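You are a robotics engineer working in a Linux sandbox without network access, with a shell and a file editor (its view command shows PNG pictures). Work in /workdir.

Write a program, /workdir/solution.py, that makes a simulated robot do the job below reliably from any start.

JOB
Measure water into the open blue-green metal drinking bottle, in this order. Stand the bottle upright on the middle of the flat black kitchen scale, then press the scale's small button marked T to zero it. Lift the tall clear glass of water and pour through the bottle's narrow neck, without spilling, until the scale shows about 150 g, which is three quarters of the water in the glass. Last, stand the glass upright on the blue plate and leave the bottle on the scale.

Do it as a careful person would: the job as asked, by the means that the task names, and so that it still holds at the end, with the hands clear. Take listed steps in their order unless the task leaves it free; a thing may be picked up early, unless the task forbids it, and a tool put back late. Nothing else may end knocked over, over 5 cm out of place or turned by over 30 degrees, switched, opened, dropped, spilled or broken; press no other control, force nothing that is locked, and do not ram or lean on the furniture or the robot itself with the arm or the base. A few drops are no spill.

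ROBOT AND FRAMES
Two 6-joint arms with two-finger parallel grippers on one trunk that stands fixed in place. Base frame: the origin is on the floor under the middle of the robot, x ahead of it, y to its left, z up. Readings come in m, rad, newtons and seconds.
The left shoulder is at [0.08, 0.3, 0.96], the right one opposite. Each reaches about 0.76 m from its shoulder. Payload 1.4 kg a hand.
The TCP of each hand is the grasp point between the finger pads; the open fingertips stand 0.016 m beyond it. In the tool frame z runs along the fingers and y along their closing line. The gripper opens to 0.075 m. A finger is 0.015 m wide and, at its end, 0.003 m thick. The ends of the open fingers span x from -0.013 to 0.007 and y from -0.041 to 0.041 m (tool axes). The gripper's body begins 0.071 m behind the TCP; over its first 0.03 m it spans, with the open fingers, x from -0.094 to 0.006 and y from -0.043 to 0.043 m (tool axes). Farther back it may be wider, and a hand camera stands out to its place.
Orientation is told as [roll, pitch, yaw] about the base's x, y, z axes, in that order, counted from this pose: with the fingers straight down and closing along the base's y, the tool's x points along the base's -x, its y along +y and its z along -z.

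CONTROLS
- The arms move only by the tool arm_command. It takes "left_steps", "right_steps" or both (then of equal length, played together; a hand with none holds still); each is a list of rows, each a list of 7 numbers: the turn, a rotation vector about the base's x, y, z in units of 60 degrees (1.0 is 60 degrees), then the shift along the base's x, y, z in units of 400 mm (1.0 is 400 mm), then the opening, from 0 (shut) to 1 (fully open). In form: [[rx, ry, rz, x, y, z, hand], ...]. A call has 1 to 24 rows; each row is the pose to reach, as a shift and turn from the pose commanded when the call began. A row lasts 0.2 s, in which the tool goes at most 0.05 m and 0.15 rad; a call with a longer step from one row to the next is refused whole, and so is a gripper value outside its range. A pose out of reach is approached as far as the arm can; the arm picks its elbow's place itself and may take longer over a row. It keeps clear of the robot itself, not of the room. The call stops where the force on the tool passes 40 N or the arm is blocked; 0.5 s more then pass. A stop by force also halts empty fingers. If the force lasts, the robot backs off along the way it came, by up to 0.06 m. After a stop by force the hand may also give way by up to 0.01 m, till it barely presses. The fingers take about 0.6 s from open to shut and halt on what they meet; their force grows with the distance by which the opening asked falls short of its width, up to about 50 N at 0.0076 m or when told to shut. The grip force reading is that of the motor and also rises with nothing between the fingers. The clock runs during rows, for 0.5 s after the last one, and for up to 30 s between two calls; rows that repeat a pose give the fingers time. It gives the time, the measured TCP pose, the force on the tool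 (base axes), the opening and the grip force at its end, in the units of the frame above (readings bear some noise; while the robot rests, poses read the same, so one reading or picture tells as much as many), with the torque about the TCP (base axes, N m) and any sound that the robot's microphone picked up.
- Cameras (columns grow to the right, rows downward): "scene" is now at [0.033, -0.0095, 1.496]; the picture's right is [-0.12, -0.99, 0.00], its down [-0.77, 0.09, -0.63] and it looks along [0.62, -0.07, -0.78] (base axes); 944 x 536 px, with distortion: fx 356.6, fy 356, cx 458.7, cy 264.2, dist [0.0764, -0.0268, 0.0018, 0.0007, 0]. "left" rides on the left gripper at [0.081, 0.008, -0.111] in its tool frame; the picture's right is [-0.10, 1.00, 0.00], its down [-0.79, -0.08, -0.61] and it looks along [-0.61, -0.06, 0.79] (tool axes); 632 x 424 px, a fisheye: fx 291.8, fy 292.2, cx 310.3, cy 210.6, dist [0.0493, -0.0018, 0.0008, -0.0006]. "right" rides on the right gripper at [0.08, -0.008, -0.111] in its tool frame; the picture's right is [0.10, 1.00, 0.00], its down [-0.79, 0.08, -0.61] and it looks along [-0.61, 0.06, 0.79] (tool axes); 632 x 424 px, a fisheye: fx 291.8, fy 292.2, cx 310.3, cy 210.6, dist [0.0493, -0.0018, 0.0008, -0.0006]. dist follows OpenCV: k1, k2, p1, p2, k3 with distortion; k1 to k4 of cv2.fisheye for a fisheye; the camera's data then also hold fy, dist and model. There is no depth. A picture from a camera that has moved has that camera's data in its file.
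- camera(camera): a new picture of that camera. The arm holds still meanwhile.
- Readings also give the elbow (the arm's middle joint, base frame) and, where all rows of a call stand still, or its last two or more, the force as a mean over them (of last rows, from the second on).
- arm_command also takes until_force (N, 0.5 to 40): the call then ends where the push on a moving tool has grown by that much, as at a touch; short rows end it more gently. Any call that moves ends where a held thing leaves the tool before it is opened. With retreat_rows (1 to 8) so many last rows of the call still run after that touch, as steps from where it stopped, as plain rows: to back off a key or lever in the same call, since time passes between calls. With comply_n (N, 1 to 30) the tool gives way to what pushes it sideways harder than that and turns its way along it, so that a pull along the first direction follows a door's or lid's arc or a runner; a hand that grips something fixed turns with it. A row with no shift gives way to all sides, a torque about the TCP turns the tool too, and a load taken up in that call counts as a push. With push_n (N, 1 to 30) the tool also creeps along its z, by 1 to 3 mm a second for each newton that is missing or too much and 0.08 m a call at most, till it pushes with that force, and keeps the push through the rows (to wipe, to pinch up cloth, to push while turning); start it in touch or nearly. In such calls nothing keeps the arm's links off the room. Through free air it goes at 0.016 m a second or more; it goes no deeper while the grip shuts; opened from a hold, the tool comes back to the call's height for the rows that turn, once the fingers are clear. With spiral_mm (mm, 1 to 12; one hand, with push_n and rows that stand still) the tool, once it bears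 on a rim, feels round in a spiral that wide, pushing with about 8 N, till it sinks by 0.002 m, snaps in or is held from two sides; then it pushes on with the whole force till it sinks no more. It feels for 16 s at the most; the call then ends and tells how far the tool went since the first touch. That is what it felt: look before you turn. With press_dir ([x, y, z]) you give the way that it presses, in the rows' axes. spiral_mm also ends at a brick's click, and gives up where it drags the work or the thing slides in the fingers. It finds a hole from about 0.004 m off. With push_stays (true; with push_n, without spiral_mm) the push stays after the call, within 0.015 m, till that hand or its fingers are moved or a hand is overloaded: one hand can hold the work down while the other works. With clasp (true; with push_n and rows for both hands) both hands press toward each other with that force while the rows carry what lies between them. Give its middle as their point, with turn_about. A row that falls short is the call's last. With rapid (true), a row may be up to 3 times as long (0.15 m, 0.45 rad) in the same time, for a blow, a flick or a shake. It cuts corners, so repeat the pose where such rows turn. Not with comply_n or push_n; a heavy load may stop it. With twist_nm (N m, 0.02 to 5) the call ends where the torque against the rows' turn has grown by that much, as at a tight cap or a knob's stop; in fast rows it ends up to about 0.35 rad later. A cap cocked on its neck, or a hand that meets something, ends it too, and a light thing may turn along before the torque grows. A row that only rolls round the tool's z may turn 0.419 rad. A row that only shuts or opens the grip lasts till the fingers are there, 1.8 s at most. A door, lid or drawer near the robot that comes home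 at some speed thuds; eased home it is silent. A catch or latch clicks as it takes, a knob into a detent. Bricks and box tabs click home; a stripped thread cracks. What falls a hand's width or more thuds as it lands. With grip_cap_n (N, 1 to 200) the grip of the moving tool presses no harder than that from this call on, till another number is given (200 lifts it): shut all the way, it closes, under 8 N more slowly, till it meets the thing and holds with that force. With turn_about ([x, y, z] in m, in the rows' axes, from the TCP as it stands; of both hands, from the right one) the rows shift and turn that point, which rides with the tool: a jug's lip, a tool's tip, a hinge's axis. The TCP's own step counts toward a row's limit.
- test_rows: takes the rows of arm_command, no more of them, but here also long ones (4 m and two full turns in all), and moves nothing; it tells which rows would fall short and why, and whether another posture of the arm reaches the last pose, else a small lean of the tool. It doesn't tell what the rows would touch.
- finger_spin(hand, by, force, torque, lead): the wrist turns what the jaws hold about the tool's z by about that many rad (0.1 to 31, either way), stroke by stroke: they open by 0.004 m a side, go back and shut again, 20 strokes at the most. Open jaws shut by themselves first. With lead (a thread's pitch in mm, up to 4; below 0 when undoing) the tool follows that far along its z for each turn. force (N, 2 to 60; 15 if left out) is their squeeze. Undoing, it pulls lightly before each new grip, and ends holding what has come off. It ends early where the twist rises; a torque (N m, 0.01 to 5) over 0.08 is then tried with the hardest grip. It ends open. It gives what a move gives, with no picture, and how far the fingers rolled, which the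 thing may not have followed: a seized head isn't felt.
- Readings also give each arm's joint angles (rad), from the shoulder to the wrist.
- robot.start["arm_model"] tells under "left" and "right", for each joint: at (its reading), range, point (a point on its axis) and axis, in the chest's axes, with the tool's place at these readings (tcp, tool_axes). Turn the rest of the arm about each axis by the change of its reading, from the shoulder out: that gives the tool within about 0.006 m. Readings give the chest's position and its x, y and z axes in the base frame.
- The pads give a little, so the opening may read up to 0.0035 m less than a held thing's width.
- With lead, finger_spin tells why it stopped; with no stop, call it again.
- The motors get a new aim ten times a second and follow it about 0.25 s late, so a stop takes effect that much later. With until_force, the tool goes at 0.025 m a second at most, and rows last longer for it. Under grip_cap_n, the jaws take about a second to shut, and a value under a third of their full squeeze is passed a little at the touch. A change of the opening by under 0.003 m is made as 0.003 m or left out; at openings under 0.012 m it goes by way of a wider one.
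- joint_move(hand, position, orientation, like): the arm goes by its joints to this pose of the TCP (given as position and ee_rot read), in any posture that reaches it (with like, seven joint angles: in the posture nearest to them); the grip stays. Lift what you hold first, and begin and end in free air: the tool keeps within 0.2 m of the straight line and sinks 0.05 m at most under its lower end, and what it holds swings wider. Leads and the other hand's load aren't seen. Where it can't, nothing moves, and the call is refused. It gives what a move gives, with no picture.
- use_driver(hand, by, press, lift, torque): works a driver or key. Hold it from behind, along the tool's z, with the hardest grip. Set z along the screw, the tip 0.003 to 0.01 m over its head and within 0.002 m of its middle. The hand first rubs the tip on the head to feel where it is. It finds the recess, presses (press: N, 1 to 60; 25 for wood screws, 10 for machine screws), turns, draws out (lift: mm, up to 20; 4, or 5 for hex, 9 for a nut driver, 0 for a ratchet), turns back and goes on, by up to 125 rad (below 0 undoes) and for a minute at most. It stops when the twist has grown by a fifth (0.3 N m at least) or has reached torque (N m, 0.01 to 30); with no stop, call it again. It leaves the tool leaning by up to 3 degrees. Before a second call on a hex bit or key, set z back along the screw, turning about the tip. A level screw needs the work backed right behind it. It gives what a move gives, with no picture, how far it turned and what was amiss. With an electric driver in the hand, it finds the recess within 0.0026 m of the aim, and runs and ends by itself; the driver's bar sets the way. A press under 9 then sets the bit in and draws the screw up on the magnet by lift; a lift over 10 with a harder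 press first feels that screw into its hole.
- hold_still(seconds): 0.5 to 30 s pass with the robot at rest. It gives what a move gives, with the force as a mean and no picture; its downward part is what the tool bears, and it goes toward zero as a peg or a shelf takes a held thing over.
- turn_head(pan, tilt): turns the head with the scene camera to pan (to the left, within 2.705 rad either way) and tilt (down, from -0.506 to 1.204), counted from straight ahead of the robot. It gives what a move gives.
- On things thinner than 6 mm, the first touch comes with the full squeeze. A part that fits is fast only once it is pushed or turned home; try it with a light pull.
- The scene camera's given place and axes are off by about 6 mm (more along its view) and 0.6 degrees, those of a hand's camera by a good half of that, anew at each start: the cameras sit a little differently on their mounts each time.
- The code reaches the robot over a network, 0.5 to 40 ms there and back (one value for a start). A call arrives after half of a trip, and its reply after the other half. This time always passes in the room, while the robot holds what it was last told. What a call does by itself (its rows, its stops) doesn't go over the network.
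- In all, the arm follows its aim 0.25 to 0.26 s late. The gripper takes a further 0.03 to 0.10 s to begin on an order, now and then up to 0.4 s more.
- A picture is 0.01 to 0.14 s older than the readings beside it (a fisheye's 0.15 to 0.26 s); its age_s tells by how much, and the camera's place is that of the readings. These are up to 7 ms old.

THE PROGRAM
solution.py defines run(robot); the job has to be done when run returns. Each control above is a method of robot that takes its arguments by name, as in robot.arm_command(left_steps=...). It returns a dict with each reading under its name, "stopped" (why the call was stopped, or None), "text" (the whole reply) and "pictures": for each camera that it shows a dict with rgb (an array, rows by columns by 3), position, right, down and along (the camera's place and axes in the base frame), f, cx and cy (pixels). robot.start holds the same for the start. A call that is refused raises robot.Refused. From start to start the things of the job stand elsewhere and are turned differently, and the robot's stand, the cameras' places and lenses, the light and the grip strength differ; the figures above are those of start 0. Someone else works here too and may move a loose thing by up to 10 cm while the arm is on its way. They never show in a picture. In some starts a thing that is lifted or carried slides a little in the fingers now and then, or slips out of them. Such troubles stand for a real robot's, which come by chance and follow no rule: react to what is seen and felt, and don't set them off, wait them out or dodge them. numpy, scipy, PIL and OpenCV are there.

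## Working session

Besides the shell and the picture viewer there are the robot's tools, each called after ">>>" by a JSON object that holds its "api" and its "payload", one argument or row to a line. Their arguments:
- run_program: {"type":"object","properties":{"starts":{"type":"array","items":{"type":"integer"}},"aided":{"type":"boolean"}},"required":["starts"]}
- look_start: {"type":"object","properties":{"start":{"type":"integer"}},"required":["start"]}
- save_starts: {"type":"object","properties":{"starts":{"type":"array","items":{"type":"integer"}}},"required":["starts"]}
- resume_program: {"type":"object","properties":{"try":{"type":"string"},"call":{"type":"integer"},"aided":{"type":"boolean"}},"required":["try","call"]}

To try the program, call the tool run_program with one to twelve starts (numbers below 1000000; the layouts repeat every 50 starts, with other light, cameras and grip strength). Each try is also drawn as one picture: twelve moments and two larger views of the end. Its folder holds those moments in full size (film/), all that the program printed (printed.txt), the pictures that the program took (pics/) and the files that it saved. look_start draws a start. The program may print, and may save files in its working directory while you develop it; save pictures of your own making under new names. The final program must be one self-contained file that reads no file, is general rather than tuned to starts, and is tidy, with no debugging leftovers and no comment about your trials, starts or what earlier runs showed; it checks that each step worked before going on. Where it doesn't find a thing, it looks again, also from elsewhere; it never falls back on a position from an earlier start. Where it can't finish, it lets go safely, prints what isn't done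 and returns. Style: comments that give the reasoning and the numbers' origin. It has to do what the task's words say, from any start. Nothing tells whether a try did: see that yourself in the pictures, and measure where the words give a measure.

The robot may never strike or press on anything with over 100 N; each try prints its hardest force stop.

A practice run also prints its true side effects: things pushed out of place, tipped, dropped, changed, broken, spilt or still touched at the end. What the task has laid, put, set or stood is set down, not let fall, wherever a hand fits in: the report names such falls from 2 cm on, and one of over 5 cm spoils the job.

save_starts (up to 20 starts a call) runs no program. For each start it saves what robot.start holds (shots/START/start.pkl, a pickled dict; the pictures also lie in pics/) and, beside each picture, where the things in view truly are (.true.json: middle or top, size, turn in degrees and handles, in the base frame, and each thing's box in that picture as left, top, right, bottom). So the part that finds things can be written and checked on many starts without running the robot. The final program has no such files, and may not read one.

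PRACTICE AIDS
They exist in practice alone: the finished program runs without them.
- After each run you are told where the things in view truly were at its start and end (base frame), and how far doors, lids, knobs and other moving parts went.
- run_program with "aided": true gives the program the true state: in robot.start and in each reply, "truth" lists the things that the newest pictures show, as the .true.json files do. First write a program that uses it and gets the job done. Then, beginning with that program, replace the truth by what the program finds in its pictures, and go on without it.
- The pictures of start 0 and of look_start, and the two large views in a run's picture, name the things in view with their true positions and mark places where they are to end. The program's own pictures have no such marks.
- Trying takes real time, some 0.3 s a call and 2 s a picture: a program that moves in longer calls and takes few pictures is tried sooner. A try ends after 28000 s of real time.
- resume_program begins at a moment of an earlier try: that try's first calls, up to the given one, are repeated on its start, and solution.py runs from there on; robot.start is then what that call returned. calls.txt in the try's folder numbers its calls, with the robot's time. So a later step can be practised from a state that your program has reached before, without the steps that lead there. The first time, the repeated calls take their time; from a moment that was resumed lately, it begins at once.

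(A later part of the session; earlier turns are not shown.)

View /workdir/dev/end_034.png

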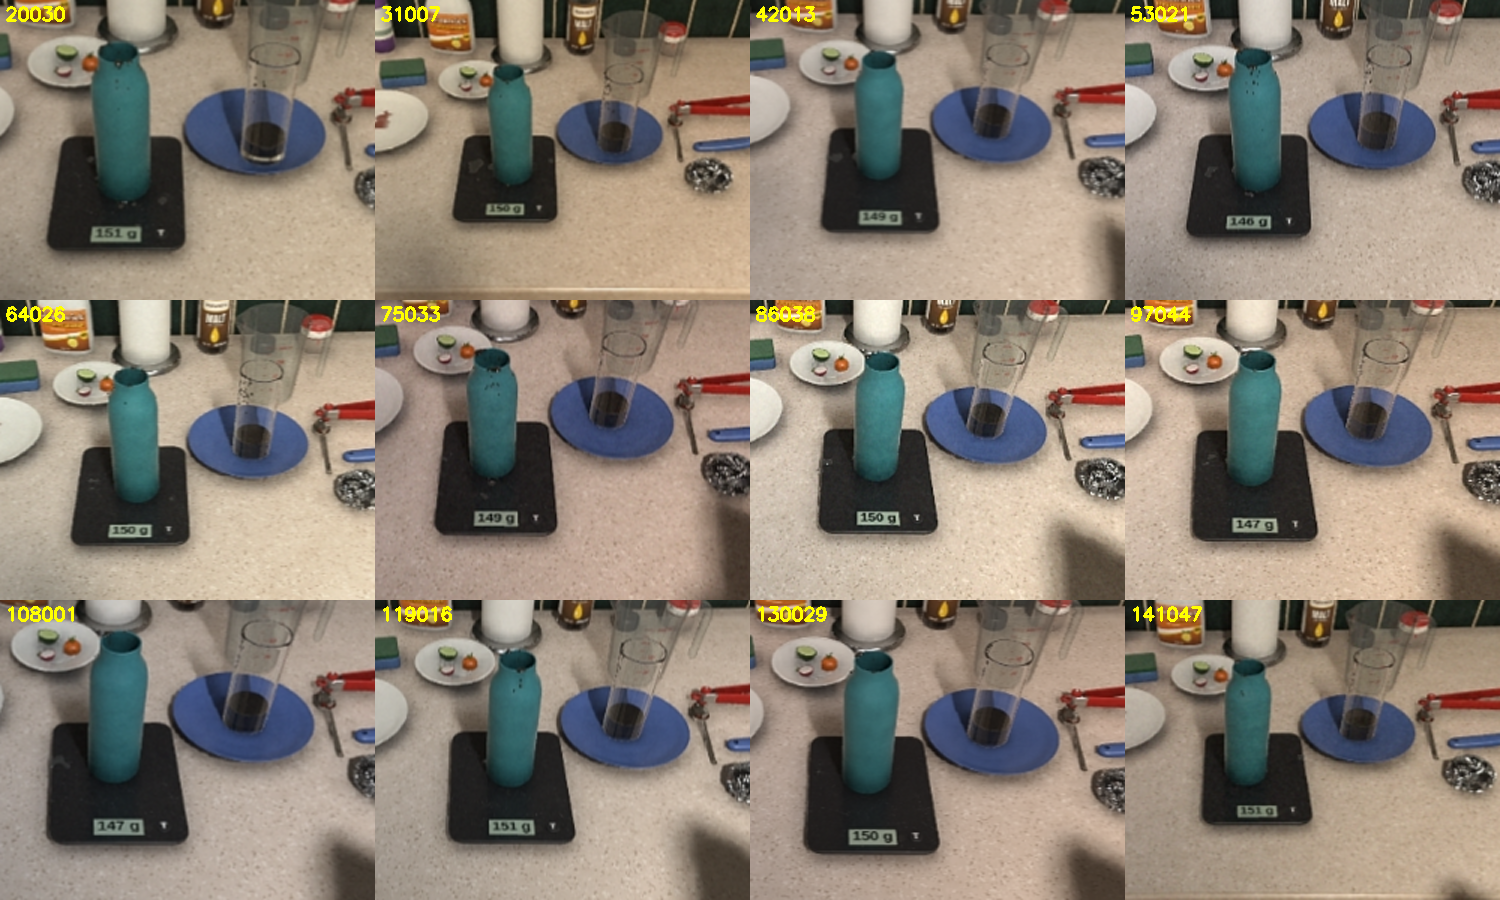

